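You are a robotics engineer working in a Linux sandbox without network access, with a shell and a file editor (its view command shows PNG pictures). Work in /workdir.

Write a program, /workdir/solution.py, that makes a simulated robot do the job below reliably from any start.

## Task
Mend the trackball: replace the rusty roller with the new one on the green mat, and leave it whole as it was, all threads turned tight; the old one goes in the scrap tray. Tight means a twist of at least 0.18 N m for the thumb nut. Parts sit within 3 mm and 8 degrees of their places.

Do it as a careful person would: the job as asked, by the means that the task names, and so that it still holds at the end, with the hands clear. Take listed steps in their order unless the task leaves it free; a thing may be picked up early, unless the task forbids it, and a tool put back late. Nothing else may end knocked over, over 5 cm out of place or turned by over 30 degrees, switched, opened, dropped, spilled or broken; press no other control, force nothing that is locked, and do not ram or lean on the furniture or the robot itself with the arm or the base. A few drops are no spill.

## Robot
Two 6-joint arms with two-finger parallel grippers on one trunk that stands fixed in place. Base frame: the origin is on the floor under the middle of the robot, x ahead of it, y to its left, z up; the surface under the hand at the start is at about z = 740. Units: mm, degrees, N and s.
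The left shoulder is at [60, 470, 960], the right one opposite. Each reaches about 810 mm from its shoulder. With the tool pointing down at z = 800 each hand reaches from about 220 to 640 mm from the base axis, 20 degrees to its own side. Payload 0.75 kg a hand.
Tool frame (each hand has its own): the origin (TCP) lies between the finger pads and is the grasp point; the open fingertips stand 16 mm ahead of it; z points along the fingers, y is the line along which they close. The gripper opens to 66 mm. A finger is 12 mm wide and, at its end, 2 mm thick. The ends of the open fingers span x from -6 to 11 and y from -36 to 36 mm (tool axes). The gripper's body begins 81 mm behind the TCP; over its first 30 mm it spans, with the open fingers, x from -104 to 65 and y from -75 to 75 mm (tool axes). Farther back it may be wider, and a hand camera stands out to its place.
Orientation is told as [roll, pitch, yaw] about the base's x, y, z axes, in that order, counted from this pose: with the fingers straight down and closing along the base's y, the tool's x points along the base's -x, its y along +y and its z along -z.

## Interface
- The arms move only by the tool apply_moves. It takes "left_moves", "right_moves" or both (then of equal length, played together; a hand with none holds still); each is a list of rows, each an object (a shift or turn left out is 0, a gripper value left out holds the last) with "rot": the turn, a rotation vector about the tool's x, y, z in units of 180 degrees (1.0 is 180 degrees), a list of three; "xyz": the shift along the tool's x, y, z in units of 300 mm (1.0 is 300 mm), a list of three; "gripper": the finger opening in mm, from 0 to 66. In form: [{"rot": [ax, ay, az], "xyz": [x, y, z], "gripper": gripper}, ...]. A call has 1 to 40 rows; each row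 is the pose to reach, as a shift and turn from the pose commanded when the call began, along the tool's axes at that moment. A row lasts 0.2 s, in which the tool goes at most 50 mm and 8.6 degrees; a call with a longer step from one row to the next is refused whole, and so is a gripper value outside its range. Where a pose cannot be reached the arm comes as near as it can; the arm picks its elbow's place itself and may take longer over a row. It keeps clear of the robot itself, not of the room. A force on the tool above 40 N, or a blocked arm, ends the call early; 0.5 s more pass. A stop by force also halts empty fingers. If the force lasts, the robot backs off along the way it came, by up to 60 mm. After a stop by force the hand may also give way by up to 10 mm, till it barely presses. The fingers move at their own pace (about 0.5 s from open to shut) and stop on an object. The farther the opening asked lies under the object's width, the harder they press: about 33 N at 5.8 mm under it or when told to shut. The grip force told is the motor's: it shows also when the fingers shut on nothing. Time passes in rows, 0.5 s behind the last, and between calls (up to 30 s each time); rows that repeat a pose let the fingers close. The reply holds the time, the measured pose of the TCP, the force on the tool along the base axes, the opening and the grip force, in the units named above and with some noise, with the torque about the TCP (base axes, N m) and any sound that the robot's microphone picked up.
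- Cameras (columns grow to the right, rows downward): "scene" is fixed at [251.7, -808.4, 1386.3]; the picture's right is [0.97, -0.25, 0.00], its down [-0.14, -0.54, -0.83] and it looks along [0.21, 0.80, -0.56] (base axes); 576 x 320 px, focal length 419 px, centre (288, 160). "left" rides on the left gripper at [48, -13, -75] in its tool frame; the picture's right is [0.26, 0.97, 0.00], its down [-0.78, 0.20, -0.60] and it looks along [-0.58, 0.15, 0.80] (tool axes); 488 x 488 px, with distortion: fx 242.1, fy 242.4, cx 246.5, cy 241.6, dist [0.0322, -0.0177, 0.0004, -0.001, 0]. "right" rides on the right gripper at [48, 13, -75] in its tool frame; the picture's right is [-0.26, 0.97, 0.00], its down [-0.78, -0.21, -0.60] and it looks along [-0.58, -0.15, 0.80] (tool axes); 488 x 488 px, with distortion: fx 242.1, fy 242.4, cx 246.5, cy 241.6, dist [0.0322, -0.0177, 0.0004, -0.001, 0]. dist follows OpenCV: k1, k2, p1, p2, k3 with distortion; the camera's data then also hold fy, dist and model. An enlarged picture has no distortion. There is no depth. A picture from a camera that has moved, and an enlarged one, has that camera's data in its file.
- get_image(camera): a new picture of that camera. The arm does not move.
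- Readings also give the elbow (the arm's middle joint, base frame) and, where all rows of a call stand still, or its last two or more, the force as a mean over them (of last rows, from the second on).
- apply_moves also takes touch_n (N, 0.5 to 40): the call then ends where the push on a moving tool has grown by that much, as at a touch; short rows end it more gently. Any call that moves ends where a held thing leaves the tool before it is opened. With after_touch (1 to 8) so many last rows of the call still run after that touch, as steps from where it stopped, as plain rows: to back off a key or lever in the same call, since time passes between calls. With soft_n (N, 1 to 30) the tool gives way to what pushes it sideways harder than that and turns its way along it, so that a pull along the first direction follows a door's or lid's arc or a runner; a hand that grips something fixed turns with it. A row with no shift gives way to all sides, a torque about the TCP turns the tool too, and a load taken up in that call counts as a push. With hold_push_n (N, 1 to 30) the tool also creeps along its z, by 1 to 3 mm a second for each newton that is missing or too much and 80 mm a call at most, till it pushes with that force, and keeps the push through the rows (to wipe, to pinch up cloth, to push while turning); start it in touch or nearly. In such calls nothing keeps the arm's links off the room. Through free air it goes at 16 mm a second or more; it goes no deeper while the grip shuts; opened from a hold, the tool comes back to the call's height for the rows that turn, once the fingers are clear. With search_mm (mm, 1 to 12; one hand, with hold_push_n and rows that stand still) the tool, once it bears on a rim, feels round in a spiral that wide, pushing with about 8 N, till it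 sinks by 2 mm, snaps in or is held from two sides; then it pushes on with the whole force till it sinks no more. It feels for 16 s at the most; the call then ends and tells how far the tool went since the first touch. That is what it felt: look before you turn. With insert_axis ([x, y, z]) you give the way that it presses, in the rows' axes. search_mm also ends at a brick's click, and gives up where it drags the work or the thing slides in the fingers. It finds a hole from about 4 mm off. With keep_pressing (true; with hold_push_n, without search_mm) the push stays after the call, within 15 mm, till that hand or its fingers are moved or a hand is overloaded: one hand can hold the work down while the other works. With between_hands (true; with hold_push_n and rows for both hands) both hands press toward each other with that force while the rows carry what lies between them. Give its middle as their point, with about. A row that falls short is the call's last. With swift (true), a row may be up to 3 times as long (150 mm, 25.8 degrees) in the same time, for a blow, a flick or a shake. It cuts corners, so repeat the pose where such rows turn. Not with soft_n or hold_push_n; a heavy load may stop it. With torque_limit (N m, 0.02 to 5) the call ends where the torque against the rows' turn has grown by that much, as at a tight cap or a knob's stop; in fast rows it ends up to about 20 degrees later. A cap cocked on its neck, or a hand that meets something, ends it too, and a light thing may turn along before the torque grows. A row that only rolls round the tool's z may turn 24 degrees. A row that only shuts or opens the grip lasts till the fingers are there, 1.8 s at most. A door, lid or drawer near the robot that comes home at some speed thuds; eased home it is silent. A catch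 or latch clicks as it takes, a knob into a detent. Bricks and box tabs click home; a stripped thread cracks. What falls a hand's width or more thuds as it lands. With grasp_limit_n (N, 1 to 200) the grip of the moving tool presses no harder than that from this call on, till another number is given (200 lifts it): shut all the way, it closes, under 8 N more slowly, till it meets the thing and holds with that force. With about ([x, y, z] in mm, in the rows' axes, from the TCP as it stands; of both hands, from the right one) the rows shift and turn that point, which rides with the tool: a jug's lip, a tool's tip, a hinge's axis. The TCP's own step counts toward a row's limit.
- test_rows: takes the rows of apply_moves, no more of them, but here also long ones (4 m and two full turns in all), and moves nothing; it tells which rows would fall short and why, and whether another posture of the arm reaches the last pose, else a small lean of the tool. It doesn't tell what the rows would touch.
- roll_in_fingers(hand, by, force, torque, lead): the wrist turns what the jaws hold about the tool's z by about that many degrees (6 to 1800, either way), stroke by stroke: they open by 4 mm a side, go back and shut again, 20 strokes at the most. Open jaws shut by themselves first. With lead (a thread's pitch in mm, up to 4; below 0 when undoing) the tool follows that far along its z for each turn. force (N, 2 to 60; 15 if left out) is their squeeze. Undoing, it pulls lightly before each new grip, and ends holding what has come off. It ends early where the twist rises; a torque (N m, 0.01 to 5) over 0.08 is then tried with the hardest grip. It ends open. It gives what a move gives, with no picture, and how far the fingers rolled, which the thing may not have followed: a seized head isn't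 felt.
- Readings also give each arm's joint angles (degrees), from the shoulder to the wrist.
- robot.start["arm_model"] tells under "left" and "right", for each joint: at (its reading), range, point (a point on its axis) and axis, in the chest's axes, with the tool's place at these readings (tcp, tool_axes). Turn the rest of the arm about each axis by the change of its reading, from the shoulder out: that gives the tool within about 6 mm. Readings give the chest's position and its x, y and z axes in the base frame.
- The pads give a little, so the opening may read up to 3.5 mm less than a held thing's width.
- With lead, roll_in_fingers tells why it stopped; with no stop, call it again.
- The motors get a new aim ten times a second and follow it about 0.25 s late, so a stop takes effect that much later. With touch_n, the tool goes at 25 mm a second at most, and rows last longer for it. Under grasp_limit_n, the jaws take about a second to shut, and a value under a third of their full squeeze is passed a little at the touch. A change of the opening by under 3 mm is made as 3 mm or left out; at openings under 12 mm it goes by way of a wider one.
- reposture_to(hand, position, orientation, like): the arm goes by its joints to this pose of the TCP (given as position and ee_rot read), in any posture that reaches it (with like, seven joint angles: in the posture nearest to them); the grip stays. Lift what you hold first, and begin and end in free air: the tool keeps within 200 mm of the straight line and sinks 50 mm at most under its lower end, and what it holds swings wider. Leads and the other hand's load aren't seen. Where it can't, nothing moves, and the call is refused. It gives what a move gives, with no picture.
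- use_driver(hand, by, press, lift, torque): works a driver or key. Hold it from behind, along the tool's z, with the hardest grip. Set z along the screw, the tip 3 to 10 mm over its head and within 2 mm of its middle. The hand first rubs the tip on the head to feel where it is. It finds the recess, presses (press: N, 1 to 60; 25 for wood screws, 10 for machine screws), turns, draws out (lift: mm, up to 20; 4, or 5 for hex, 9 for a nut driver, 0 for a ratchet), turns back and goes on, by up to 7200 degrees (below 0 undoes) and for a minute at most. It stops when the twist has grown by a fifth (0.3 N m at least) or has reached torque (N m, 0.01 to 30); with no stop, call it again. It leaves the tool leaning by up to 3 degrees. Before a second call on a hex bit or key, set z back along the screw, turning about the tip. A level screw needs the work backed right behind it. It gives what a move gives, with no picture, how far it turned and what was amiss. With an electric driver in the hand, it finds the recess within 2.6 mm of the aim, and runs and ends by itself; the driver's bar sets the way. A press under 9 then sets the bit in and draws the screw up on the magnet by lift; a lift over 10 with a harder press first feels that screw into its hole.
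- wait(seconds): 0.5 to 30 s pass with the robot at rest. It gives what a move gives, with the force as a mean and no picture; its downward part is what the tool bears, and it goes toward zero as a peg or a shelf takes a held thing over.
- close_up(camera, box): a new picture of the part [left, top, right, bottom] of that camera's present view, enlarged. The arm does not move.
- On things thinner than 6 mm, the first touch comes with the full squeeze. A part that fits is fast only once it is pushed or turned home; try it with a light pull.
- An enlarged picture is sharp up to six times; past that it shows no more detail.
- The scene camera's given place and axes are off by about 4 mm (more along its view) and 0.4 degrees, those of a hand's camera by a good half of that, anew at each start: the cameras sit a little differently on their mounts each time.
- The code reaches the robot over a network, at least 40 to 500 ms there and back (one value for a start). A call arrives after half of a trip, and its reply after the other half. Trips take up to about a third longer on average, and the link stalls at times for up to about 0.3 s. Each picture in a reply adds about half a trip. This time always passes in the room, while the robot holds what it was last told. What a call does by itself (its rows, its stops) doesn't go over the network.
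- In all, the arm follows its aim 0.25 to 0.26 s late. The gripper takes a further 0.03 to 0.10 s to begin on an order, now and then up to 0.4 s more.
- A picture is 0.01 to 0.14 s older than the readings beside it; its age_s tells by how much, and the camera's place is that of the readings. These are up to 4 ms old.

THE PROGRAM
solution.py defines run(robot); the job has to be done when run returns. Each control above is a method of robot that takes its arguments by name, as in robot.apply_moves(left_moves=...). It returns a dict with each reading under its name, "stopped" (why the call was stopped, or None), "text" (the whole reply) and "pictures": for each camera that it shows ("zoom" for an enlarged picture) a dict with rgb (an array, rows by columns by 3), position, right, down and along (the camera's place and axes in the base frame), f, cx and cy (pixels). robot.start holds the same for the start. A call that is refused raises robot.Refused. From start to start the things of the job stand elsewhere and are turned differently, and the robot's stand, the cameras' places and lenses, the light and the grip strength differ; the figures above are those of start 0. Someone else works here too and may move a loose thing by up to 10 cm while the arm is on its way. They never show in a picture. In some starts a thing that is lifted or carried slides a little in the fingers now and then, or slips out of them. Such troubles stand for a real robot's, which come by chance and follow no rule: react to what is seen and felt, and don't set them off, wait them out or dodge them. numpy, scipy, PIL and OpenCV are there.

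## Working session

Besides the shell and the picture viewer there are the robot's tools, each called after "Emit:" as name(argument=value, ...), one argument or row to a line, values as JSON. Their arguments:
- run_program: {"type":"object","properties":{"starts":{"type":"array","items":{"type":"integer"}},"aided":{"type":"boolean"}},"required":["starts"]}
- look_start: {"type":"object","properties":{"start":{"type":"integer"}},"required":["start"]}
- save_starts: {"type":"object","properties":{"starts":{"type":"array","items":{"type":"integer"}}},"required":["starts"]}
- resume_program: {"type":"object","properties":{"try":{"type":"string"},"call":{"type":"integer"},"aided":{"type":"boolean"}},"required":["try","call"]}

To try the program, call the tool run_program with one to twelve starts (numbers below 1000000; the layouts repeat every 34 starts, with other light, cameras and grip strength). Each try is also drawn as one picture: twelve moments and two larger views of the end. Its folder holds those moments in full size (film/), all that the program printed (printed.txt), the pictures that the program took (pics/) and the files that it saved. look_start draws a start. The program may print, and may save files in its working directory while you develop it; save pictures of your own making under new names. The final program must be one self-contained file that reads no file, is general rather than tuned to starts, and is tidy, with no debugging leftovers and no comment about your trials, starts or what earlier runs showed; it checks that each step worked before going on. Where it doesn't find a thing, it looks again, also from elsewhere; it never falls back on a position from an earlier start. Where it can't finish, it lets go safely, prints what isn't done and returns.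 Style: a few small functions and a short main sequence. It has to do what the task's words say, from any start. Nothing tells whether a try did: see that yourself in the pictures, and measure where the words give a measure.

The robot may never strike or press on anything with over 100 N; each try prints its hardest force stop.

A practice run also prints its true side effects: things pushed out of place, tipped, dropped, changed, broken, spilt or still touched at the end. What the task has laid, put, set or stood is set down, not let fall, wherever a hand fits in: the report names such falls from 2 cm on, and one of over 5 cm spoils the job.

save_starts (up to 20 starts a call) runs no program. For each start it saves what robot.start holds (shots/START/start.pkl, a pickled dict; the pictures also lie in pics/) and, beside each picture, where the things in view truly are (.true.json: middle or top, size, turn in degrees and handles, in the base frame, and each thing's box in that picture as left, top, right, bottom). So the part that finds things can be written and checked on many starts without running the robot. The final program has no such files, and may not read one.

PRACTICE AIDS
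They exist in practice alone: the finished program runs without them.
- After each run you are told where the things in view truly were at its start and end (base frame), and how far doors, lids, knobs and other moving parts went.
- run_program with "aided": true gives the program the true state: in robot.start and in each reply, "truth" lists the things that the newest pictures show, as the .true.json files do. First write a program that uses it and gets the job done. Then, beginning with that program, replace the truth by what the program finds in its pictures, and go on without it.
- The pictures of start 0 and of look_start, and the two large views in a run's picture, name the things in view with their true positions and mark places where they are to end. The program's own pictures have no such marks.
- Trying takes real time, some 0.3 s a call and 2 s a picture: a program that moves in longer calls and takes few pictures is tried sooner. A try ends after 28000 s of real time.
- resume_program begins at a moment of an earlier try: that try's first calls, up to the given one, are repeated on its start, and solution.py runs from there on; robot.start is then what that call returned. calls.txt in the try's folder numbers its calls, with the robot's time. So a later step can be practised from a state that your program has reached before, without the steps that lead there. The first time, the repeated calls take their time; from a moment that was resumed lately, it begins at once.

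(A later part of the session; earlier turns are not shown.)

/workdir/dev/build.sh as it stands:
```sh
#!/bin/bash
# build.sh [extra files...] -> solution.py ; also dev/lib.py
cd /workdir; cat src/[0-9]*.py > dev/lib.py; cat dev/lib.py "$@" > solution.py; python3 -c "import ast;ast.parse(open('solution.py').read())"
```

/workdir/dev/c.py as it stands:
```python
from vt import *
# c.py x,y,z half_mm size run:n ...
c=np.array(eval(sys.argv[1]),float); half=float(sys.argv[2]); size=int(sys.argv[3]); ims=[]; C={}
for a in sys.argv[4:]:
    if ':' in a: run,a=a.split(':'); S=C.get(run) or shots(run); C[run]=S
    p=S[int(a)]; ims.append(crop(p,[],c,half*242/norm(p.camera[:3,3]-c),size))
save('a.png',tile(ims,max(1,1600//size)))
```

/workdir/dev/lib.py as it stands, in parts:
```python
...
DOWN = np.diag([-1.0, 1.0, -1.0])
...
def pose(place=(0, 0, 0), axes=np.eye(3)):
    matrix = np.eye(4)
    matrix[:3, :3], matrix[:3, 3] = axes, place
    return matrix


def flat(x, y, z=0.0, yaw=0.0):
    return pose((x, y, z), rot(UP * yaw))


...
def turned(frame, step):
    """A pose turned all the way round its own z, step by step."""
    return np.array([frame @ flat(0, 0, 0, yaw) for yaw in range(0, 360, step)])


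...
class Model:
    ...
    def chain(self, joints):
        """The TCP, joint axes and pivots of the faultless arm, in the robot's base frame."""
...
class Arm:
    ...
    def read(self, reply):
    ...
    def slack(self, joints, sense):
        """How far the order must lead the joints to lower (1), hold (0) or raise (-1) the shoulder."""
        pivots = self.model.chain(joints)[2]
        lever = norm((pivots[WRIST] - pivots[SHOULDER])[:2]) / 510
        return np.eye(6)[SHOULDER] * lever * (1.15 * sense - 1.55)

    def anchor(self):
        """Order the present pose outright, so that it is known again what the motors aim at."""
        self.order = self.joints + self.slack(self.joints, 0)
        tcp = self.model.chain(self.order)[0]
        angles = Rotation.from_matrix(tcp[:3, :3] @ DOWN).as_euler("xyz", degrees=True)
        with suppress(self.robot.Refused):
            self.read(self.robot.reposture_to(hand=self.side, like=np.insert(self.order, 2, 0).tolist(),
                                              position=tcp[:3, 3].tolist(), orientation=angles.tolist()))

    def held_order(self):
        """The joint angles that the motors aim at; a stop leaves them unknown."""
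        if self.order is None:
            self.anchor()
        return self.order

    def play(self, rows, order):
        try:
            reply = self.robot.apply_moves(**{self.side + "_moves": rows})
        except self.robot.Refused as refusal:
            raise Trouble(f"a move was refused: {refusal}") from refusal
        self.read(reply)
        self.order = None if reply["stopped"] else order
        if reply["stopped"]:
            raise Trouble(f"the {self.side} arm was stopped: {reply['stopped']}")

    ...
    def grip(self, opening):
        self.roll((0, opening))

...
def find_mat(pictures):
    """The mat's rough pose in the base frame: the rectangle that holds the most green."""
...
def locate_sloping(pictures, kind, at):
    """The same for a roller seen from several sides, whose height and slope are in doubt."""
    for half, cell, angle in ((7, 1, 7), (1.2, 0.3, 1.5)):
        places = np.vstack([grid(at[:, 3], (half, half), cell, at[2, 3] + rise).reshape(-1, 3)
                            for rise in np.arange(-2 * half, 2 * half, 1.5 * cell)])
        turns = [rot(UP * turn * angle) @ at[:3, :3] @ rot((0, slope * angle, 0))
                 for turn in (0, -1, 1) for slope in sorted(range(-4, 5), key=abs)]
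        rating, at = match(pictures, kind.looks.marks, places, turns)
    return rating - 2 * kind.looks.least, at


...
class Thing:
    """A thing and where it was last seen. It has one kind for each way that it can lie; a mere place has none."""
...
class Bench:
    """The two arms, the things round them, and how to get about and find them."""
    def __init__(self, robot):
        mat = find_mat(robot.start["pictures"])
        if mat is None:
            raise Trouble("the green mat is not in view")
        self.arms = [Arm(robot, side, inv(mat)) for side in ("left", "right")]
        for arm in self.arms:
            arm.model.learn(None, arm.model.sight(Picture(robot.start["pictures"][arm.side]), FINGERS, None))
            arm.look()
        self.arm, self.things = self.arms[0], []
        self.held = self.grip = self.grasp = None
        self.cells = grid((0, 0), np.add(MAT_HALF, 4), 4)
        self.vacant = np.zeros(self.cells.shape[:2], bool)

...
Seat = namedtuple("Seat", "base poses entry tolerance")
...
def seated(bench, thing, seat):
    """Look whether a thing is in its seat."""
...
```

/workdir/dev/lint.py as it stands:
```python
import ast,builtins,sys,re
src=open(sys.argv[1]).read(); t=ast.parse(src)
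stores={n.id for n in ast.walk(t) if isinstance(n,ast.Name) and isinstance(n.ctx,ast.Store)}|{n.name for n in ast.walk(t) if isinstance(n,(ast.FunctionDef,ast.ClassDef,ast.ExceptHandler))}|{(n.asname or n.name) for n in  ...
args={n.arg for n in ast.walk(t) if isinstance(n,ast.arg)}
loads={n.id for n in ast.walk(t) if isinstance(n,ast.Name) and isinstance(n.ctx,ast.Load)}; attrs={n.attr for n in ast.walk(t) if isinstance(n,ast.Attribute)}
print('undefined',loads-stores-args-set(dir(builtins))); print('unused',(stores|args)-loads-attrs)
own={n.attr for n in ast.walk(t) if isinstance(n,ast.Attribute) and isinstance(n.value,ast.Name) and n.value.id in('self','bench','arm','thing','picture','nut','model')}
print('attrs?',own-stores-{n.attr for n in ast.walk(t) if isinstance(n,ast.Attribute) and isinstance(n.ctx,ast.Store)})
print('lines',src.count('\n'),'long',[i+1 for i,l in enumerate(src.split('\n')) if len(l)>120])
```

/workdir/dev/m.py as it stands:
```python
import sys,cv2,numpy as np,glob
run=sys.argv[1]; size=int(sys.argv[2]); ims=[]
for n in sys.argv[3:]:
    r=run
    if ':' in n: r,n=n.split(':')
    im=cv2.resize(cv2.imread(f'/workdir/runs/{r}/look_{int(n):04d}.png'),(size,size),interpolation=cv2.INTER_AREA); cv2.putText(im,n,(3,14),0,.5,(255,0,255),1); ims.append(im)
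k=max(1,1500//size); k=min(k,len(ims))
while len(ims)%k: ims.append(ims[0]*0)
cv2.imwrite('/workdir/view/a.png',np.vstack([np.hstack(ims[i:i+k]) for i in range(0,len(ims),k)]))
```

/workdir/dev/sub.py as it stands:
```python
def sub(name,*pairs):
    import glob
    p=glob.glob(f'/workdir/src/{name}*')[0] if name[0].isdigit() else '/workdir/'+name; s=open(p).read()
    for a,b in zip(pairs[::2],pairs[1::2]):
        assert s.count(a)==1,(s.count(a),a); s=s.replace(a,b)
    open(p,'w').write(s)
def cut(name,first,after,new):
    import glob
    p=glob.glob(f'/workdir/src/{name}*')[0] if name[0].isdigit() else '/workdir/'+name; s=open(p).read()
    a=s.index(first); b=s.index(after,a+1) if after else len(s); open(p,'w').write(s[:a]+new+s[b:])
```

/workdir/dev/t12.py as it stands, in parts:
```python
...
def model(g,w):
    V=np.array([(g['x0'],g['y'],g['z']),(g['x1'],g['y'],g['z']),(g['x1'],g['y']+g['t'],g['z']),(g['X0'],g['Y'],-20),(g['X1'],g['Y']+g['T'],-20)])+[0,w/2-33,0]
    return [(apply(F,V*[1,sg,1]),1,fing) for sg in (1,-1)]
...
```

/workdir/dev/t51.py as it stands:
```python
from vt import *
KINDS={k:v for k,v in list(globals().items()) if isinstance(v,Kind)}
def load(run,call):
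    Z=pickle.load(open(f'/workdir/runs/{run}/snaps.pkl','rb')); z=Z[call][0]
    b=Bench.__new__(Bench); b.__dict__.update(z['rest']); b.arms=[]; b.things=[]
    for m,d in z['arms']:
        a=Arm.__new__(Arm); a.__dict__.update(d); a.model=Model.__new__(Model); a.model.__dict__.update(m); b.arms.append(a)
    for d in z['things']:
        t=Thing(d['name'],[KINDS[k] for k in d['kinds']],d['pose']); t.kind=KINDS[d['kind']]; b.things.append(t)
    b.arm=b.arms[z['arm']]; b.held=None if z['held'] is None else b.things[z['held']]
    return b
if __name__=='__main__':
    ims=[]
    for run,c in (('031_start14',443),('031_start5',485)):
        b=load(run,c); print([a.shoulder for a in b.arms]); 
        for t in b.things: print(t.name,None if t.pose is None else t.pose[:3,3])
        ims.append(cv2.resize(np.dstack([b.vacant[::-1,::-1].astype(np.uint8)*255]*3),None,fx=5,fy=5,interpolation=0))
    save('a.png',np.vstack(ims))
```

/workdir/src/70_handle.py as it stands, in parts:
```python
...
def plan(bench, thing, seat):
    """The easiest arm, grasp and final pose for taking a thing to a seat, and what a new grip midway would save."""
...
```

```bash
cd /workdir; for d in runs/03[35]_*; do echo -n "${d#runs/} "; grep 'tri.*new roller' $d/notes.txt | sed -E 's/.*new roller (.*) -> .*/\1/' | awk '{printf "%s| ", $0}' | cut -c1-170; echo; done | grep .; cd dev;  python3 c.py 16,23,22 30 360 035_start60:664 666 668
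```

```text
033_start0 0.46 z-6.4 s-3;| 0.44 z-7.1 s-1;| 0.29 z16.2 s-3; 0.29 z16.3 s-1;| 
033_start1 0.36 z0.2 s-1;| 0.37 z-0.5 s-1;| 0.19 z15.9 s-4; 0.20 z14.9 s-6;| 
033_start19 0.42 z0.2 s-1;| 0.33 z0.6 s0;| -0.40 z-8.9 s0;| -0.20 z-6.1 s-23; -0.20 z-7.3 s-22;| 0.44 z-0.7 s0; 0.43 z-0.4 s-1;| 0.31 z15.0 s0;| 
033_start20 0.47 z-0.3 s-3;| 0.37 z0.4 s-1;| 0.26 z15.2 s3; 0.25 z14.5 s-2;| 
033_start24 0.42 z-0.5 s-4; 0.42 z-0.6 s-2;| 0.45 z-1.1 s-4;| 0.33 z14.9 s-1;| 
033_start26 0.12 z-7.1 s-3;| 0.14 z-7.3 s-3; 0.12 z-6.7 s-4;| 0.20 z15.5 s-0;| 
033_start27 0.43 z0.1 s-1;| 
033_start3 0.17 z-7.6 s1;| 0.28 z-7.2 s1;| 0.32 z14.2 s3; 0.32 z14.5 s5;| 
033_start31 0.42 z0.1 s1;| 0.50 z0.4 s-1;| 0.22 z15.2 s1;| 
033_start32 0.42 z0.7 s0;| 0.47 z0.5 s0;| 0.24 z14.9 s0;| 
033_start33 0.47 z0.3 s0;| 0.50 z0.3 s1;| 0.20 z15.4 s1;| 
033_start4 0.35 z-0.3 s1;| -0.40 z-8.9 s0;| 0.05 z-7.8 s-1;| 0.02 z-9.3 s-4;| 0.01 z-11.3 s0;| 0.23 z17.9 s-12; 0.18 z16.3 s-15; 0.18 z15.3 s-12;| 0.30 z20.3 s-16; 0.28 z19.1 s-14;|
035_start36 0.40 z-0.9 s-2; 0.41 z-1.3 s-3;| 0.28 z-0.5 s-1; 0.21 z-2.9 s-4;| 0.24 z14.6 s5;| 
035_start39 0.47 z0.6 s0;| 0.48 z0.5 s0;| 0.18 z14.0 s2;| 
035_start45 0.53 z-0.0 s-1;| 0.55 z-0.0 s-1;| 0.25 z14.9 s-3;| 
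035_start46 0.41 z-0.1 s-4;| 0.44 z-0.6 s-3;| 0.27 z15.1 s1;| 
035_start48 0.52 z0.2 s0;| 0.43 z0.3 s-1;| 0.29 z14.7 s-1;| 
035_start49 0.40 z0.5 s-1;| 0.49 z-0.8 s0;| 0.30 z14.6 s-1;| 
035_start58 0.40 z-1.0 s-1; 0.37 z-0.9 s0;| 0.41 z-1.2 s-3;| 0.25 z15.1 s1;| 
035_start59 0.54 z-1.0 s0;| 0.48 z0.1 s-2;| 0.27 z15.6 s1;| 
035_start60 0.13 z-7.5 s-2;| 0.12 z-6.7 s-3;| 0.13 z12.4 s-1; 0.17 z11.2 s1;| 0.25 z14.6 s1; 0.24 z14.4 s-0;| 0.29 z15.0 s0;| 
035_start61 0.46 z0.5 s-1;| 0.51 z0.2 s1;| 0.23 z15.1 s1;| 
035_start64 0.36 z-1.3 s-1;| 
035_start65 0.45 z0.4 s3;| 0.51 z-0.0 s1;| 0.19 z14.9 s-3;| 
```

View /workdir/view/a.png

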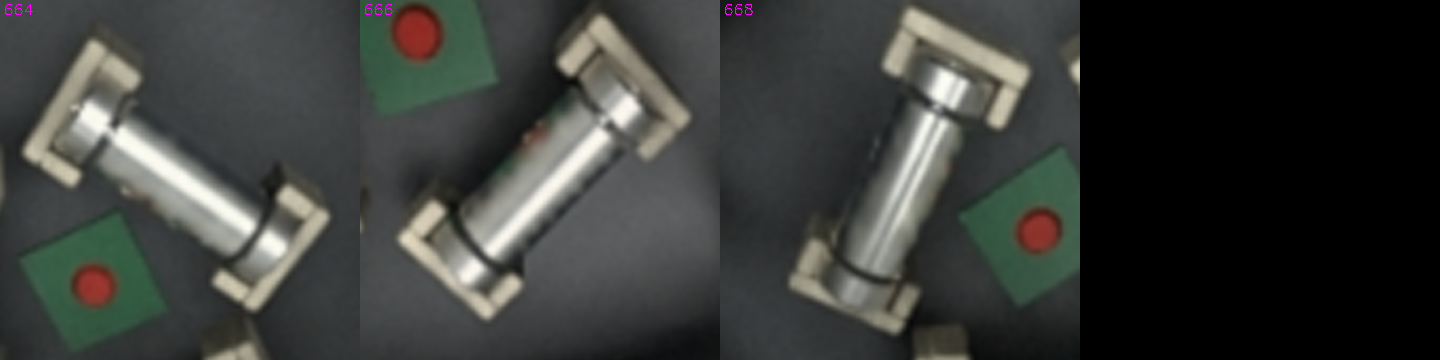

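```bash
cd /workdir; dev/build.sh dev/devtools.py; cd dev; python3 - <<'E'
from t51 import *
b=load('033_start4',549); r=b.things[7]; case=b.things[1]
print(b.arms[0].shoulder,b.arms[1].shoulder)
for x in (-170,-190,-200,-215):
    s=''
    for yaw in (0,30,60,90,110,150):
        r.pose=flat(x,-106,-6.5,yaw)
        try: p,sv=plan(b,r,Seat(Thing('s',[],flat(-60,-100)),turned(np.eye(4),30),0,24)); s+=' %5.0f%s%s'%(p.cost,p.arm.side[0],'e' if p.grip.width>20 else ' ')
        except Trouble: s+='    --  '
    print(x,s)
E
sed -n '166,183p' ../runs/033_start4/notes.txt | cut -c1-150; python3 m.py 033_start4 400 541 545 549
```

```text
[-354.6   441.71  216.08] [-359.96 -499.33  214.66]
-170      4r      3r      3r      6r      6r      4r 
-190     16r     17r     19r     31re    36re    18r 
-200     26r     30r     56re    46re    48re    31r 
-215     --      --      --      --      --      --  
bring 572 new roller l
  see 574 case  [39.9 -3.1  0.5 -4.7] true [40.  -3.  30.5] -95.0 0
  see 578 new roller  [-191.9 -105.8   -6.5  -68. ] true [-192.  -106.     0.5] 111.0 98
  see 582 new roller  [-192.3 -105.7   -6.5  -68. ] true [-192.  -106.     0.5] 111.0 98
  see 586 new roller  [-188.2 -104.7   -6.5  -68. ] true [-192.  -106.     0.5] 111.0 98
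  tri 586 new roller 0.01 z-11.3 s0; -> [-190.4 -106.5  -11.3   -0.     0.   -64.5] true [-192.  -106.     0.5] 111.0 98
  -> right cost 27.4 save 11.0 [ -0.3  -0.2   5.5 -12.   18.    0. ]
surround 588 new roller r
  see 591 new roller  [-189.3 -105.5  -11.3  -68.5] true [-192.  -106.     0.5] 111.0 98
  settle 593 +20 () [ 0.6  0.9  2.9  0.6 -0.5  0. ]
take 613 new roller r
  width 10.7 grasp [ -1.6   0.3   7.9 -11.4  18.4   0.1]
set_down 621 r
  hold 625 None [ -1.6   0.3   7.9 -11.4  18.4   0.1] at [26.5 19.3 70.4] true [ 25.  -25.   22.5] 145.0 11
  see 625 case  [39.9 -3.2 -0.1 -4.7] true [40.  -3.  30.5] -95.0 0
  hold 627 None [ -1.6   0.3   7.9 -11.4  18.4   0.1] at [30.  20.  34.9] true [ 25.  -25.   22.5] 145.0 11
  see 627 case  [40.5 -3.4  0.3 -4.7] true [40.  -3.  30.5] -95.0 0
  settle 627 +16 (0.4, 1.5) [-0.1 -0.5  0.  -0.1  0.1  0.2]
```

View /workdir/view/a.png

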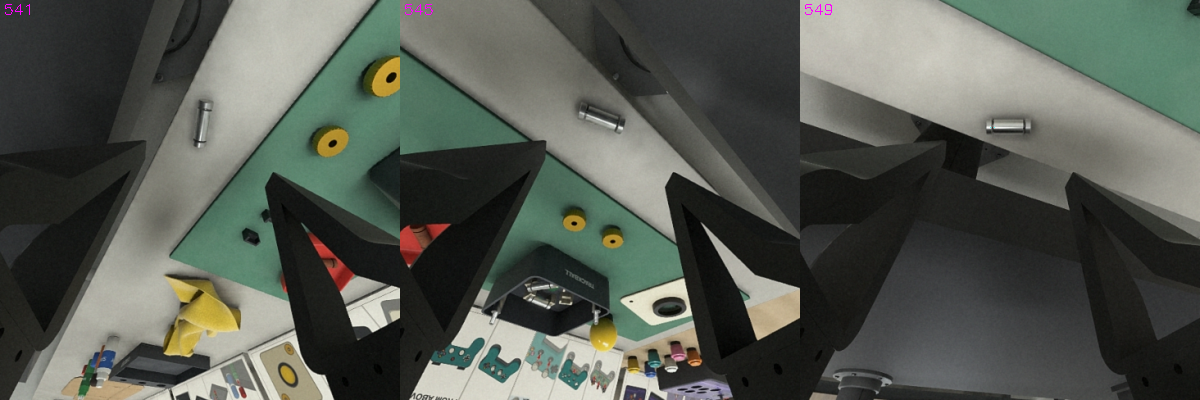

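```bash
cd /workdir; PYTHONPATH=dev python3 - <<'E'
from sub import *
cut('40','    def anchor(self):','    def play(','''    def anchor(self):
        """Order the present pose outright, so that it is known exactly what the motors aim at."""
        order = self.joints + self.slack(self.joints, 0)
        tcp = self.model.chain(order)[0]
        angles = Rotation.from_matrix(tcp[:3, :3] @ DOWN).as_euler("xyz", degrees=True)
        with suppress(self.robot.Refused):
            self.read(self.robot.reposture_to(hand=self.side, like=np.insert(order, 2, 0).tolist(),
                                              position=tcp[:3, 3].tolist(), orientation=angles.tolist()))
            self.order = order

    def held_order(self):
        """The joint angles that the motors aim at; a stop leaves them unknown."""
        if self.order is None:
            self.order = self.joints + self.slack(self.joints, 0)
            self.anchor()
        return self.order

''')
sub('50','rating - 2 * kind.looks.least','rating - 1.7 * kind.looks.least')
sub('60','''        if mat is None:
''','''        if mat is None:
            mat = find_mat({name: robot.get_image(camera=name)["pictures"][name] for name in robot.start["pictures"]})
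        if mat is None:
''')
E
dev/build.sh dev/devtools.py; python3 dev/lint.py dev/lib.py; cd dev; python3 - <<'E'
from t51 import *
b=load('035_start64',423); r=b.things[9]; tray=b.things[6]; Bench.inspect=lambda *a:True
seat=Seat(tray, turned(flat(0, 0, 5), 30), 0, 25,(29,16))
for p in ((-172,-9),(-186,-9),(-137,50),(-137,70)): r.pose=flat(*p,0,90); print(p,seated(b,r,seat))
b=load('035_start60',670); print(seated(b,b.things[7],Seat(b.things[1],[inv(b.things[1].pose)@b.things[7].pose@flat(1,1)],8,2.5)),seated(b,b.things[7],Seat(b.things[1],[inv(b.things[1].pose)@b.things[7].pose@flat(2,2)],8,2.5)))
E
```

```text
undefined set()
unused {'_', 'run', '__init__'}
attrs? set()
lines 1409 long []
(-172, -9) True
(-186, -9) False
(-137, 50) True
(-137, 70) False
True False
```

Emit:
run_program(
  starts=[98,40,41,42,43,44,47,50,51,57,63,38],
  aided=true,
)

```text
start 98: the program ran to its end; ended at 1747 s after 1101 calls; force stops 0; side effects: none; picture: runs/036_start98/film.png
truly, at the start (base frame, mm): roller middle [444.0, 226.0, 753.0], turned -175.0 degrees; yellow ball middle [495.0, 130.0, 786.0], turned -90.0 degrees; trackball cover middle [495.0, 130.0, 799.0], turned -90.0 degrees; thumb nut middle [447.0, 178.0, 804.0], turned -90.0 degrees; thumb nut middle [543.0, 82.0, 804.0], turned -90.0 degrees; scrap tray top [327.0, 136.0, 751.0], turned -89.0 degrees; scrap tray middle [326.0, 136.0, 758.0], turned -89.0 degrees; trackball case middle [495.0, 130.0, 777.0], turned -90.0 degrees; green mat middle [465.0, 130.0, 751.0], turned -90.0 degrees; pink arcade button middle [555.0, 510.0, 756.0], turned 90.0 degrees; teal arcade button middle [627.0, 510.0, 756.0], turned 90.0 degrees; orange arcade button middle [555.0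, 578.0, 756.0], turned 90.0 degrees; yellow cloth middle [453.0, -297.0, 759.0], its own corners [[495.0, -399.0, 741.0], [478.0, -291.0, 741.0], [344.0, -209.0, 742.0], [531.0, -293.0, 742.0]], 25% lying open; gamepad leaflet middle [769.0, 240.0, 873.0], turned -90.0 degrees
truly, at the end (base frame, mm): yellow ball middle [497.0, 128.0, 786.0], turned -100.0 degrees; trackball cover middle [496.0, 128.0, 799.0], turned -89.0 degrees; thumb nut middle [545.0, 80.0, 804.0], turned 5.0 degrees; rusty roller middle [294.0, 116.0, 752.0], turned -84.0 degrees; scrap tray top [326.0, 136.0, 750.0], turned -90.0 degrees; pocket spray middle [355.0, -507.0, 783.0], turned -90.0 degrees; dusting brush middle [355.0, -570.0, 777.0], turned -90.0 degrees; yellow cloth middle [453.0, -297.0, 759.0], its own corners [[495.0, -399.0, 741.0], [478.0, -291.0, 741.0], [344.0, -209.0, 742.0], [531.0, -293.0, 742.0]], 25% lying open; blue spray cap middle [355.0, -633.0, 753.0], turned 90.0 degrees; pink arcade button middle [555.0, 510.0, 756.0], turned 90.0 degrees; scrap tray middle [325.0, 136.0, 757.0], turned -90.0 degrees; swab tube middle [355.0, -696.0, 780.0], turned -90.0 degrees; orange arcade button middle [555.0, 578.0, 756.0], turned 90.0 degrees; green mat middle [465.0, 130.0, 751.0], turned -90.0 degrees; teal arcade button middle [627.0, 510.0, 756.0], turned 90.0 degrees; trackball case middle [497.0, 128.0, 777.0], turned -90.0 degrees
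A thumb nut is tight at 0.34 N m.
A thumb nut is tight at 0.23 N m.

start 40: the program ran to its end; ended at 1961 s after 1249 calls; force stops 0; side effects: none; picture: runs/036_start40/film.png
truly, at the start (base frame, mm): roller middle [307.0, -58.0, 753.0], turned -103.0 degrees; yellow ball middle [445.0, 80.0, 786.0], turned -90.0 degrees; trackball cover middle [445.0, 80.0, 799.0], turned -90.0 degrees; thumb nut middle [397.0, 128.0, 804.0], turned -90.0 degrees; thumb nut middle [493.0, 32.0, 804.0], turned -90.0 degrees; scrap tray top [459.0, -102.0, 751.0], turned -81.0 degrees; scrap tray middle [459.0, -102.0, 758.0], turned -81.0 degrees; trackball case middle [445.0, 80.0, 777.0], turned -90.0 degrees; green mat middle [415.0, 80.0, 751.0], turned -90.0 degrees; yellow cloth middle [403.0, -347.0, 759.0], its own corners [[445.0, -449.0, 741.0], [428.0, -341.0, 741.0], [294.0, -259.0, 742.0], [481.0, -343.0, 742.0]], 25% lying open; trackball leaflet middle [719.0, -245.0, 873.0], turned -90.0 degrees
truly, at the end (base frame, mm): yellow ball middle [448.0, 75.0, 786.0], turned -20.0 degrees; trackball cover middle [448.0, 75.0, 799.0], turned -95.0 degrees; thumb nut middle [405.0, 127.0, 804.0], turned 60.0 degrees; thumb nut middle [492.0, 23.0, 804.0], turned -26.0 degrees; rusty roller middle [458.0, -100.0, 758.0], turned -130.0 degrees; scrap tray top [459.0, -102.0, 751.0], turned -81.0 degrees; yellow cloth middle [403.0, -347.0, 759.0], its own corners [[445.0, -449.0, 741.0], [428.0, -341.0, 741.0], [294.0, -259.0, 742.0], [481.0, -343.0, 742.0]], 25% lying open; pocket spray middle [305.0, -557.0, 783.0], turned -90.0 degrees; dusting brush middle [305.0, -620.0, 777.0], turned -90.0 degrees; teal arcade button middle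 [577.0, 460.0, 756.0], turned 90.0 degrees; blue spray cap middle [305.0, -683.0, 753.0], turned 90.0 degrees; swab tube middle [305.0, -746.0, 780.0], turned -90.0 degrees; yellow arcade button middle [649.0, 460.0, 756.0], turned 90.0 degrees; scrap tray middle [459.0, -102.0, 758.0], turned -81.0 degrees; green mat middle [415.0, 80.0, 751.0], turned -90.0 degrees; trackball case middle [448.0, 75.0, 777.0], turned -95.0 degrees
A thumb nut is tight at 0.31 N m.
A thumb nut is tight at 0.26 N m.

start 41: the program ran to its end; ended at 1076 s after 602 calls; force stops 0; side effects: none; picture: runs/036_start41/film.png
truly, at the start (base frame, mm): roller middle [378.0, 25.0, 753.0], turned -99.0 degrees; yellow ball middle [495.0, 80.0, 786.0], turned -90.0 degrees; trackball cover middle [495.0, 80.0, 799.0], turned -90.0 degrees; thumb nut middle [447.0, 128.0, 804.0], turned -90.0 degrees; thumb nut middle [543.0, 32.0, 804.0], turned -90.0 degrees; scrap tray top [462.0, -70.0, 751.0], turned -87.0 degrees; scrap tray middle [462.0, -70.0, 758.0], turned -87.0 degrees; trackball case middle [495.0, 80.0, 777.0], turned -90.0 degrees; green mat middle [465.0, 80.0, 751.0], turned -90.0 degrees; yellow cloth middle [453.0, -347.0, 759.0], its own corners [[495.0, -449.0, 741.0], [478.0, -341.0, 741.0], [344.0, -259.0, 742.0], [531.0, -343.0, 742.0]], 25% lying open; pink arcade button middle [555.0, 460.0, 756.0], turned 90.0 degrees; trackball leaflet middle [784.0, -247.0, 873.0], turned -91.0 degrees; gamepad leaflet middle [769.0, 190.0, 873.0], turned -90.0 degrees; teal arcade button middle [627.0, 460.0, 756.0], turned 90.0 degrees; orange arcade button middle [555.0, 528.0, 756.0], turned 90.0 degrees
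truly, at the end (base frame, mm): roller middle [377.0, 25.0, 754.0], turned -99.0 degrees; roller middle [485.0, 54.0, 769.0], turned 152.0 degrees; roller middle [524.0, 79.0, 769.0], turned -88.0 degrees; yellow ball middle [550.0, 220.0, 776.0], turned -72.0 degrees; trackball cover middle [433.0, 270.0, 753.0], turned -105.0 degrees; thumb nut middle [364.0, -35.0, 754.0], turned 91.0 degrees; thumb nut middle [363.0, 81.0, 754.0], turned 128.0 degrees; rusty roller middle [483.0, 100.0, 769.0], turned 32.0 degrees; scrap tray top [462.0, -70.0, 751.0], turned -87.0 degrees; pocket spray middle [355.0, -557.0, 783.0], turned -90.0 degrees; yellow cloth middle [453.0, -347.0, 759.0], its own corners [[495.0, -449.0, 741.0], [478.0, -341.0, 741.0], [344.0, -259.0, 742.0], [531.0, -343.0, 742.0]], 25% lying open; dusting brush middle [355.0, -620.0, 777.0], turned -90.0 degrees; pink arcade button middle [555.0, 460.0, 756.0], turned 90.0 degrees; orange arcade button middle [555.0, 528.0, 756.0], turned 90.0 degrees; blue spray cap middle [355.0, -683.0, 753.0], turned 90.0 degrees; teal arcade button middle [627.0, 460.0, 756.0], turned 90.0 degrees
The trackball is not mended: there is no room for the rusty roller.

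start 42: the program ran to its end; ended at 1927 s after 1203 calls; force stops 0; side effects: none; picture: runs/036_start42/film.png
truly, at the start (base frame, mm): roller middle [367.0, -76.0, 753.0], turned -84.0 degrees; yellow ball middle [495.0, 180.0, 786.0], turned -90.0 degrees; trackball cover middle [495.0, 180.0, 799.0], turned -90.0 degrees; thumb nut middle [447.0, 228.0, 804.0], turned -90.0 degrees; thumb nut middle [543.0, 132.0, 804.0], turned -90.0 degrees; scrap tray top [341.0, 204.0, 751.0], turned -9.0 degrees; scrap tray middle [341.0, 204.0, 758.0], turned -9.0 degrees; trackball case middle [495.0, 180.0, 777.0], turned -90.0 degrees; green mat middle [465.0, 180.0, 751.0], turned -90.0 degrees; yellow cloth middle [453.0, -247.0, 759.0], its own corners [[495.0, -349.0, 741.0], [478.0, -241.0, 741.0], [344.0, -159.0, 742.0], [531.0, -243.0, 742.0]], 25% lying open
truly, at the end (base frame, mm): roller middle [484.0, 199.0, 769.0], turned 26.0 degrees; yellow ball middle [496.0, 175.0, 786.0], turned -92.0 degrees; trackball cover middle [496.0, 175.0, 799.0], turned -94.0 degrees; thumb nut middle [540.0, 124.0, 804.0], turned 74.0 degrees; pocket spray middle [355.0, -457.0, 783.0], turned -90.0 degrees; dusting brush middle [355.0, -520.0, 777.0], turned -90.0 degrees; yellow cloth middle [453.0, -247.0, 759.0], its own corners [[495.0, -349.0, 741.0], [478.0, -241.0, 741.0], [344.0, -159.0, 742.0], [531.0, -243.0, 742.0]], 25% lying open; blue spray cap middle [355.0, -583.0, 753.0], turned 90.0 degrees; swab tube middle [355.0, -646.0, 780.0], turned -90.0 degrees; green mat middle [465.0, 180.0, 751.0], turned -90.0 degrees; trackball case middle [496.0, 175.0, 777.0], turned -94.0 degrees; black tray middle [520.0, -575.0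, 754.0], turned -90.0 degrees; red tube cap middle [355.0, -709.0, 750.0], turned 90.0 degrees
A thumb nut is tight at 0.42 N m.
A thumb nut is tight at 0.19 N m.

start 43: the program ran to its end; ended at 1637 s after 995 calls; force stops 0; side effects: none; picture: runs/036_start43/film.png
truly, at the start (base frame, mm): roller middle [332.0, 104.0, 753.0], turned 31.0 degrees; yellow ball middle [445.0, 130.0, 786.0], turned -90.0 degrees; trackball cover middle [445.0, 130.0, 799.0], turned -90.0 degrees; thumb nut middle [397.0, 178.0, 804.0], turned -90.0 degrees; thumb nut middle [493.0, 82.0, 804.0], turned -90.0 degrees; scrap tray top [485.0, -44.0, 751.0], turned 122.0 degrees; scrap tray middle [485.0, -44.0, 758.0], turned 122.0 degrees; trackball case middle [445.0, 130.0, 777.0], turned -90.0 degrees; green mat middle [415.0, 130.0, 751.0], turned -90.0 degrees; yellow cloth middle [403.0, -297.0, 759.0], its own corners [[445.0, -399.0, 741.0], [428.0, -291.0, 741.0], [294.0, -209.0, 742.0], [481.0, -293.0, 742.0]], 25% lying open; trackball leaflet middle [719.0, -195.0, 873.0], turned -90.0 degrees; gamepad leaflet middle [719.0, 240.0, 873.0], turned -90.0 degrees
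truly, at the end (base frame, mm): yellow ball middle [446.0, 129.0, 786.0], turned -15.0 degrees; trackball cover middle [446.0, 129.0, 799.0], turned -91.0 degrees; thumb nut middle [399.0, 178.0, 804.0], turned 70.0 degrees; thumb nut middle [494.0, 80.0, 804.0], turned 71.0 degrees; pocket spray middle [305.0, -507.0, 783.0], turned -90.0 degrees; yellow cloth middle [403.0, -297.0, 759.0], its own corners [[445.0, -399.0, 741.0], [428.0, -291.0, 741.0], [294.0, -209.0, 742.0], [481.0, -293.0, 742.0]], 25% lying open; dusting brush middle [305.0, -570.0, 777.0], turned -90.0 degrees; pink arcade button middle [505.0, 510.0, 756.0], turned 90.0 degrees; orange arcade button middle [505.0, 578.0, 756.0], turned 90.0 degrees; blue spray cap middle [305.0, -633.0, 753.0], turned 90.0 degrees; teal arcade button middle [577.0, 510.0, 756.0], turned 90.0 degrees; swab tube middle [305.0, -696.0, 780.0], turned -90.0 degrees; white arcade button middle [577.0, 578.0, 756.0], turned 90.0 degrees; trackball case middle [446.0, 129.0, 777.0], turned -91.0 degrees; green mat middle [415.0, 130.0, 751.0], turned -90.0 degrees; black tray middle [470.0, -625.0, 754.0], turned -90.0 degrees
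A thumb nut is tight at 0.35 N m.
A thumb nut is tight at 0.38 N m.

start 44: the program ran to its end; ended at 913 s after 427 calls; force stops 0; side effects: none; picture: runs/036_start44/film.png
truly, at the start (base frame, mm): roller middle [415.0, 187.0, 753.0], turned 68.0 degrees; yellow ball middle [495.0, 80.0, 786.0], turned -90.0 degrees; trackball cover middle [495.0, 80.0, 799.0], turned -90.0 degrees; thumb nut middle [447.0, 128.0, 804.0], turned -90.0 degrees; thumb nut middle [543.0, 32.0, 804.0], turned -90.0 degrees; scrap tray top [358.0, 11.0, 751.0], turned 89.0 degrees; scrap tray middle [358.0, 11.0, 758.0], turned 89.0 degrees; trackball case middle [495.0, 80.0, 777.0], turned -90.0 degrees; green mat middle [465.0, 80.0, 751.0], turned -90.0 degrees; yellow cloth middle [453.0, -347.0, 759.0], its own corners [[495.0, -449.0, 741.0], [478.0, -341.0, 741.0], [344.0, -259.0, 742.0], [531.0, -343.0, 742.0]], 25% lying open; pink arcade button middle [555.0, 460.0, 756.0], turned 90.0 degrees
truly, at the end (base frame, mm): roller middle [416.0, 187.0, 754.0], turned 68.0 degrees; yellow ball middle [495.0, 79.0, 786.0], turned -89.0 degrees; trackball cover middle [495.0, 80.0, 799.0], turned -90.0 degrees; thumb nut middle [442.0, -41.0, 754.0], turned 64.0 degrees; thumb nut middle [544.0, 35.0, 811.0], turned 121.0 degrees; scrap tray top [358.0, 11.0, 751.0], turned 89.0 degrees; pocket spray middle [355.0, -557.0, 783.0], turned -90.0 degrees; yellow cloth middle [453.0, -347.0, 759.0], its own corners [[495.0, -449.0, 741.0], [478.0, -341.0, 741.0], [344.0, -259.0, 742.0], [531.0, -343.0, 742.0]], 25% lying open; dusting brush middle [355.0, -620.0, 777.0], turned -90.0 degrees; blue spray cap middle [355.0, -683.0, 753.0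], turned 90.0 degrees; swab tube middle [355.0, -746.0, 780.0], turned -90.0 degrees; trackball case middle [495.0, 79.0, 777.0], turned -90.0 degrees; green mat middle [465.0, 80.0, 751.0], turned -90.0 degrees
The trackball is not mended: there is no room for the thumb nut.

start 47: the program ran to its end; ended at 1914 s after 1020 calls; force stops 0; side effects: none; picture: runs/036_start47/film.png
truly, at the start (base frame, mm): roller middle [383.0, 273.0, 753.0], turned -2.0 degrees; yellow ball middle [495.0, 180.0, 786.0], turned -90.0 degrees; trackball cover middle [495.0, 180.0, 799.0], turned -90.0 degrees; thumb nut middle [447.0, 228.0, 804.0], turned -90.0 degrees; thumb nut middle [543.0, 132.0, 804.0], turned -90.0 degrees; scrap tray top [552.0, 5.0, 751.0], turned 70.0 degrees; scrap tray middle [552.0, 5.0, 758.0], turned 70.0 degrees; green mat middle [465.0, 180.0, 751.0], turned -90.0 degrees; trackball case middle [495.0, 180.0, 777.0], turned -90.0 degrees; yellow cloth middle [453.0, -247.0, 759.0], its own corners [[495.0, -349.0, 741.0], [478.0, -241.0, 741.0], [344.0, -159.0, 742.0], [531.0, -243.0, 742.0]], 25% lying open
truly, at the end (base frame, mm): roller middle [480.0, 204.0, 769.0], turned 27.0 degrees; yellow ball middle [493.0, 180.0, 786.0], turned -93.0 degrees; trackball cover middle [493.0, 181.0, 799.0], turned -93.0 degrees; thumb nut middle [539.0, 130.0, 804.0], turned 78.0 degrees; pocket spray middle [355.0, -457.0, 783.0], turned -90.0 degrees; dusting brush middle [355.0, -520.0, 777.0], turned -90.0 degrees; blue spray cap middle [355.0, -583.0, 753.0], turned 90.0 degrees; yellow cloth middle [453.0, -247.0, 759.0], its own corners [[495.0, -349.0, 741.0], [478.0, -241.0, 741.0], [344.0, -159.0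, 742.0], [531.0, -243.0, 742.0]], 25% lying open; swab tube middle [355.0, -646.0, 780.0], turned -90.0 degrees; trackball case middle [493.0, 180.0, 777.0], turned -93.0 degrees; green mat middle [465.0, 180.0, 751.0], turned -90.0 degrees; black tray middle [520.0, -575.0, 754.0], turned -90.0 degrees; red tube cap middle [355.0, -709.0, 750.0], turned 90.0 degrees
A thumb nut is tight at 0.40 N m.
A thumb nut is tight at 0.22 N m.

start 50: the program ran to its end; ended at 1734 s after 1050 calls; force stops 0; side effects: none; picture: runs/036_start50/film.png
truly, at the start (base frame, mm): roller middle [323.0, 95.0, 753.0], turned -81.0 degrees; yellow ball middle [445.0, 130.0, 786.0], turned -90.0 degrees; trackball cover middle [445.0, 130.0, 799.0], turned -90.0 degrees; thumb nut middle [397.0, 178.0, 804.0], turned -90.0 degrees; thumb nut middle [493.0, 82.0, 804.0], turned -90.0 degrees; scrap tray top [400.0, -84.0, 751.0], turned -119.0 degrees; scrap tray middle [400.0, -84.0, 758.0], turned -119.0 degrees; trackball case middle [445.0, 130.0, 777.0], turned -90.0 degrees; green mat middle [415.0, 130.0, 751.0], turned -90.0 degrees; yellow cloth middle [403.0, -297.0, 759.0], its own corners [[445.0, -399.0, 741.0], [428.0, -291.0, 741.0], [294.0, -209.0, 742.0], [481.0, -293.0, 742.0]], 25% lying open; gamepad leaflet middle [719.0, 240.0, 873.0], turned -90.0 degrees; pink arcade button middle [505.0, 510.0, 756.0], turned 90.0 degrees; trackball leaflet middle [719.0, -195.0, 873.0], turned -90.0 degrees; teal arcade button middle [577.0, 510.0, 756.0], turned 90.0 degrees
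truly, at the end (base frame, mm): roller middle [434.0, 153.0, 769.0], turned 30.0 degrees; yellow ball middle [447.0, 130.0, 786.0], turned -88.0 degrees; trackball cover middle [447.0, 130.0, 799.0], turned -91.0 degrees; thumb nut middle [494.0, 81.0, 804.0], turned 63.0 degrees; rusty roller middle [398.0, -81.0, 758.0], turned -120.0 degrees; scrap tray top [400.0, -84.0, 751.0], turned -119.0 degrees; pocket spray middle [305.0, -507.0, 783.0], turned -90.0 degrees; yellow cloth middle [403.0, -297.0, 759.0], its own corners [[445.0, -399.0, 741.0], [428.0, -291.0, 741.0], [294.0, -209.0, 742.0], [481.0, -293.0, 742.0]], 25% lying open; dusting brush middle [305.0, -570.0, 777.0], turned -90.0 degrees; blue spray cap middle [305.0, -633.0, 753.0], turned 90.0 degrees; teal arcade button middle [577.0, 510.0, 756.0], turned 90.0 degrees; swab tube middle [305.0, -696.0, 780.0], turned -90.0 degrees; white arcade button middle [577.0, 578.0, 756.0], turned 90.0 degrees; trackball case middle [447.0, 130.0, 777.0], turned -90.0 degrees; green mat middle [415.0, 130.0, 751.0], turned -90.0 degrees; scrap tray middle [400.0, -84.0, 758.0], turned -119.0 degrees
A thumb nut is tight at 0.20 N m.
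A thumb nut is tight at 0.34 N m.

start 51: the program ran to its end; ended at 1786 s after 1097 calls; force stops 0; side effects: none; picture: runs/036_start51/film.png
truly, at the start (base frame, mm): roller middle [437.0, -18.0, 753.0], turned -45.0 degrees; yellow ball middle [495.0, 130.0, 786.0], turned -90.0 degrees; trackball cover middle [495.0, 130.0, 799.0], turned -90.0 degrees; thumb nut middle [447.0, 178.0, 804.0], turned -90.0 degrees; thumb nut middle [543.0, 82.0, 804.0], turned -90.0 degrees; scrap tray top [544.0, -38.0, 751.0], turned 41.0 degrees; scrap tray middle [544.0, -38.0, 758.0], turned 41.0 degrees; green mat middle [465.0, 130.0, 751.0], turned -90.0 degrees; trackball case middle [495.0, 130.0, 777.0], turned -90.0 degrees; yellow cloth middle [453.0, -297.0, 759.0], its own corners [[495.0, -399.0, 741.0], [478.0, -291.0, 741.0], [344.0, -209.0, 742.0], [531.0, -293.0, 742.0]], 25% lying open; trackball leaflet middle [745.0, -197.0, 873.0], turned -89.0 degrees
truly, at the end (base frame, mm): yellow ball middle [495.0, 127.0, 786.0], turned -93.0 degrees; trackball cover middle [494.0, 127.0, 799.0], turned -93.0 degrees; thumb nut middle [449.0, 177.0, 804.0], turned 73.0 degrees; thumb nut middle [540.0, 77.0, 804.0], turned 35.0 degrees; rusty roller middle [545.0, -39.0, 758.0], turned -148.0 degrees; scrap tray top [544.0, -38.0, 751.0], turned 41.0 degrees; pocket spray middle [355.0, -507.0, 783.0], turned -90.0 degrees; dusting brush middle [355.0, -570.0, 777.0], turned -90.0 degrees; yellow cloth middle [453.0, -297.0, 759.0], its own corners [[495.0, -399.0, 741.0], [478.0, -291.0, 741.0], [344.0, -209.0, 742.0], [531.0, -293.0, 742.0]], 25% lying open; blue spray cap middle [355.0, -633.0, 753.0], turned 90.0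 degrees; pink arcade button middle [555.0, 510.0, 756.0], turned 90.0 degrees; orange arcade button middle [555.0, 578.0, 756.0], turned 90.0 degrees; swab tube middle [355.0, -696.0, 780.0], turned -90.0 degrees; teal arcade button middle [627.0, 510.0, 756.0], turned 90.0 degrees; green mat middle [465.0, 130.0, 751.0], turned -90.0 degrees; trackball case middle [495.0, 127.0, 777.0], turned -93.0 degrees
A thumb nut is tight at 0.25 N m.
A thumb nut is tight at 0.32 N m.

start 57: the program ran to its end; ended at 1538 s after 948 calls; force stops 0; side effects: none; picture: runs/036_start57/film.png
truly, at the start (base frame, mm): roller middle [232.0, 57.0, 747.0], turned 119.0 degrees; yellow ball middle [445.0, 180.0, 786.0], turned -90.0 degrees; trackball cover middle [445.0, 180.0, 799.0], turned -90.0 degrees; thumb nut middle [397.0, 228.0, 804.0], turned -90.0 degrees; thumb nut middle [493.0, 132.0, 804.0], turned -90.0 degrees; scrap tray top [526.0, 30.0, 751.0], turned 90.0 degrees; trackball case middle [445.0, 180.0, 777.0], turned -90.0 degrees; green mat middle [415.0, 180.0, 751.0], turned -90.0 degrees; yellow cloth middle [403.0, -247.0, 759.0], its own corners [[445.0, -349.0, 741.0], [428.0, -241.0, 741.0], [294.0, -159.0, 742.0], [481.0, -243.0, 742.0]], 25% lying open; scrap tray middle [526.0, 30.0, 758.0], turned 90.0 degrees; gamepad leaflet middle [719.0, 290.0, 873.0], turned -90.0 degrees
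truly, at the end (base frame, mm): roller middle [431.0, 205.0, 769.0], turned 28.0 degrees; yellow ball middle [443.0, 182.0, 786.0], turned -89.0 degrees; trackball cover middle [443.0, 182.0, 799.0], turned -91.0 degrees; thumb nut middle [397.0, 231.0, 804.0], turned 72.0 degrees; thumb nut middle [490.0, 132.0, 804.0], turned 5.0 degrees; rusty roller middle [525.0, 31.0, 758.0], turned 176.0 degrees; scrap tray top [526.0, 30.0, 751.0], turned 90.0 degrees; pocket spray middle [305.0, -457.0, 783.0], turned -90.0 degrees; dusting brush middle [305.0, -520.0, 777.0], turned -90.0 degrees; yellow cloth middle [403.0, -247.0, 759.0], its own corners [[445.0, -349.0, 741.0], [428.0, -241.0, 741.0], [294.0, -159.0, 742.0], [481.0, -243.0, 742.0]], 25% lying open; blue spray cap middle [305.0, -583.0, 753.0], turned 90.0 degrees; swab tube middle [305.0, -646.0, 780.0], turned -90.0 degrees; trackball case middle [443.0, 182.0, 777.0], turned -92.0 degrees; green mat middle [415.0, 180.0, 751.0], turned -90.0 degrees; black tray middle [470.0, -575.0, 754.0], turned -90.0 degrees; red tube cap middle [305.0, -709.0, 750.0], turned 90.0 degrees
A thumb nut is tight at 0.36 N m.
A thumb nut is tight at 0.39 N m.

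start 63: the program ran to its end; ended at 1893 s after 1074 calls; force stops 0; side effects: none; picture: runs/036_start63/film.png
truly, at the start (base frame, mm): roller middle [594.0, 134.0, 747.0], turned -126.0 degrees; yellow ball middle [445.0, 180.0, 786.0], turned -90.0 degrees; trackball cover middle [445.0, 180.0, 799.0], turned -90.0 degrees; thumb nut middle [397.0, 228.0, 804.0], turned -90.0 degrees; thumb nut middle [493.0, 132.0, 804.0], turned -90.0 degrees; scrap tray top [472.0, 20.0, 751.0], turned 41.0 degrees; scrap tray middle [472.0, 20.0, 758.0], turned 41.0 degrees; trackball case middle [445.0, 180.0, 777.0], turned -90.0 degrees; green mat middle [415.0, 180.0, 751.0], turned -90.0 degrees; yellow cloth middle [403.0, -247.0, 759.0], its own corners [[445.0, -349.0, 741.0], [428.0, -241.0, 741.0], [294.0, -159.0, 742.0], [481.0, -243.0, 742.0]], 25% lying open; trackball leaflet middle [719.0, -145.0, 873.0], turned -90.0 degrees
truly, at the end (base frame, mm): yellow ball middle [443.0, 180.0, 786.0], turned -29.0 degrees; trackball cover middle [443.0, 180.0, 799.0], turned -91.0 degrees; thumb nut middle [396.0, 229.0, 804.0], turned 64.0 degrees; thumb nut middle [594.0, 102.0, 753.0], turned -25.0 degrees; rusty roller middle [476.0, 21.0, 758.0], turned -84.0 degrees; scrap tray top [472.0, 20.0, 751.0], turned 41.0 degrees; pocket spray middle [305.0, -457.0, 783.0], turned -90.0 degrees; dusting brush middle [305.0, -520.0, 777.0], turned -90.0 degrees; yellow cloth middle [403.0, -247.0, 759.0], its own corners [[445.0, -349.0, 741.0], [428.0, -241.0, 741.0], [294.0, -159.0, 742.0], [481.0, -243.0, 742.0]], 25% lying open; blue spray cap middle [305.0, -583.0, 753.0], turned 90.0 degrees; swab tube middle [305.0, -646.0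, 780.0], turned -90.0 degrees; pink arcade button middle [505.0, 560.0, 756.0], turned 90.0 degrees; trackball case middle [443.0, 180.0, 777.0], turned -91.0 degrees; green mat middle [415.0, 180.0, 751.0], turned -90.0 degrees; black tray middle [470.0, -575.0, 754.0], turned -90.0 degrees; teal arcade button middle [577.0, 560.0, 756.0], turned 90.0 degrees
A thumb nut is tight at 0.42 N m.
The trackball is not mended: the thumb nut or its place is out of reach.

start 38: the program ran to its end; ended at 1 s after 3 calls; force stops 0; side effects: none; picture: runs/036_start38/film.png
truly, at the start (base frame, mm): roller middle [288.0, -50.0, 753.0], turned 122.0 degrees; yellow ball middle [445.0, 30.0, 786.0], turned -90.0 degrees; trackball cover middle [445.0, 30.0, 799.0], turned -90.0 degrees; thumb nut middle [397.0, 78.0, 804.0], turned -90.0 degrees; thumb nut middle [493.0, -18.0, 804.0], turned -90.0 degrees; scrap tray top [459.0, -149.0, 751.0], turned 121.0 degrees; trackball case middle [445.0, 30.0, 777.0], turned -90.0 degrees; green mat middle [415.0, 30.0, 751.0], turned -90.0 degrees; scrap tray middle [459.0, -149.0, 758.0], turned 121.0 degrees; gamepad leaflet middle [719.0, 140.0, 873.0], turned -90.0 degrees; pink arcade button middle [505.0, 410.0, 756.0], turned 90.0 degrees
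truly, at the end (base frame, mm): roller middle [288.0, -50.0, 753.0], turned 122.0 degrees; yellow ball middle [445.0, 30.0, 786.0], turned -90.0 degrees; trackball cover middle [445.0, 30.0, 799.0], turned -90.0 degrees; thumb nut middle [397.0, 78.0, 804.0], turned -90.0 degrees; thumb nut middle [493.0, -18.0, 804.0], turned -90.0 degrees; scrap tray top [459.0, -149.0, 751.0], turned 121.0 degrees; trackball case middle [445.0, 30.0, 777.0], turned -90.0 degrees; green mat middle [415.0, 30.0, 751.0], turned -90.0 degrees; scrap tray middle [459.0, -149.0, 758.0], turned 121.0 degrees; gamepad leaflet middle [719.0, 140.0, 873.0], turned -90.0 degrees; pink arcade button middle [505.0, 410.0, 756.0], turned 90.0 degrees
The trackball is not mended: the green mat is not in view.
```

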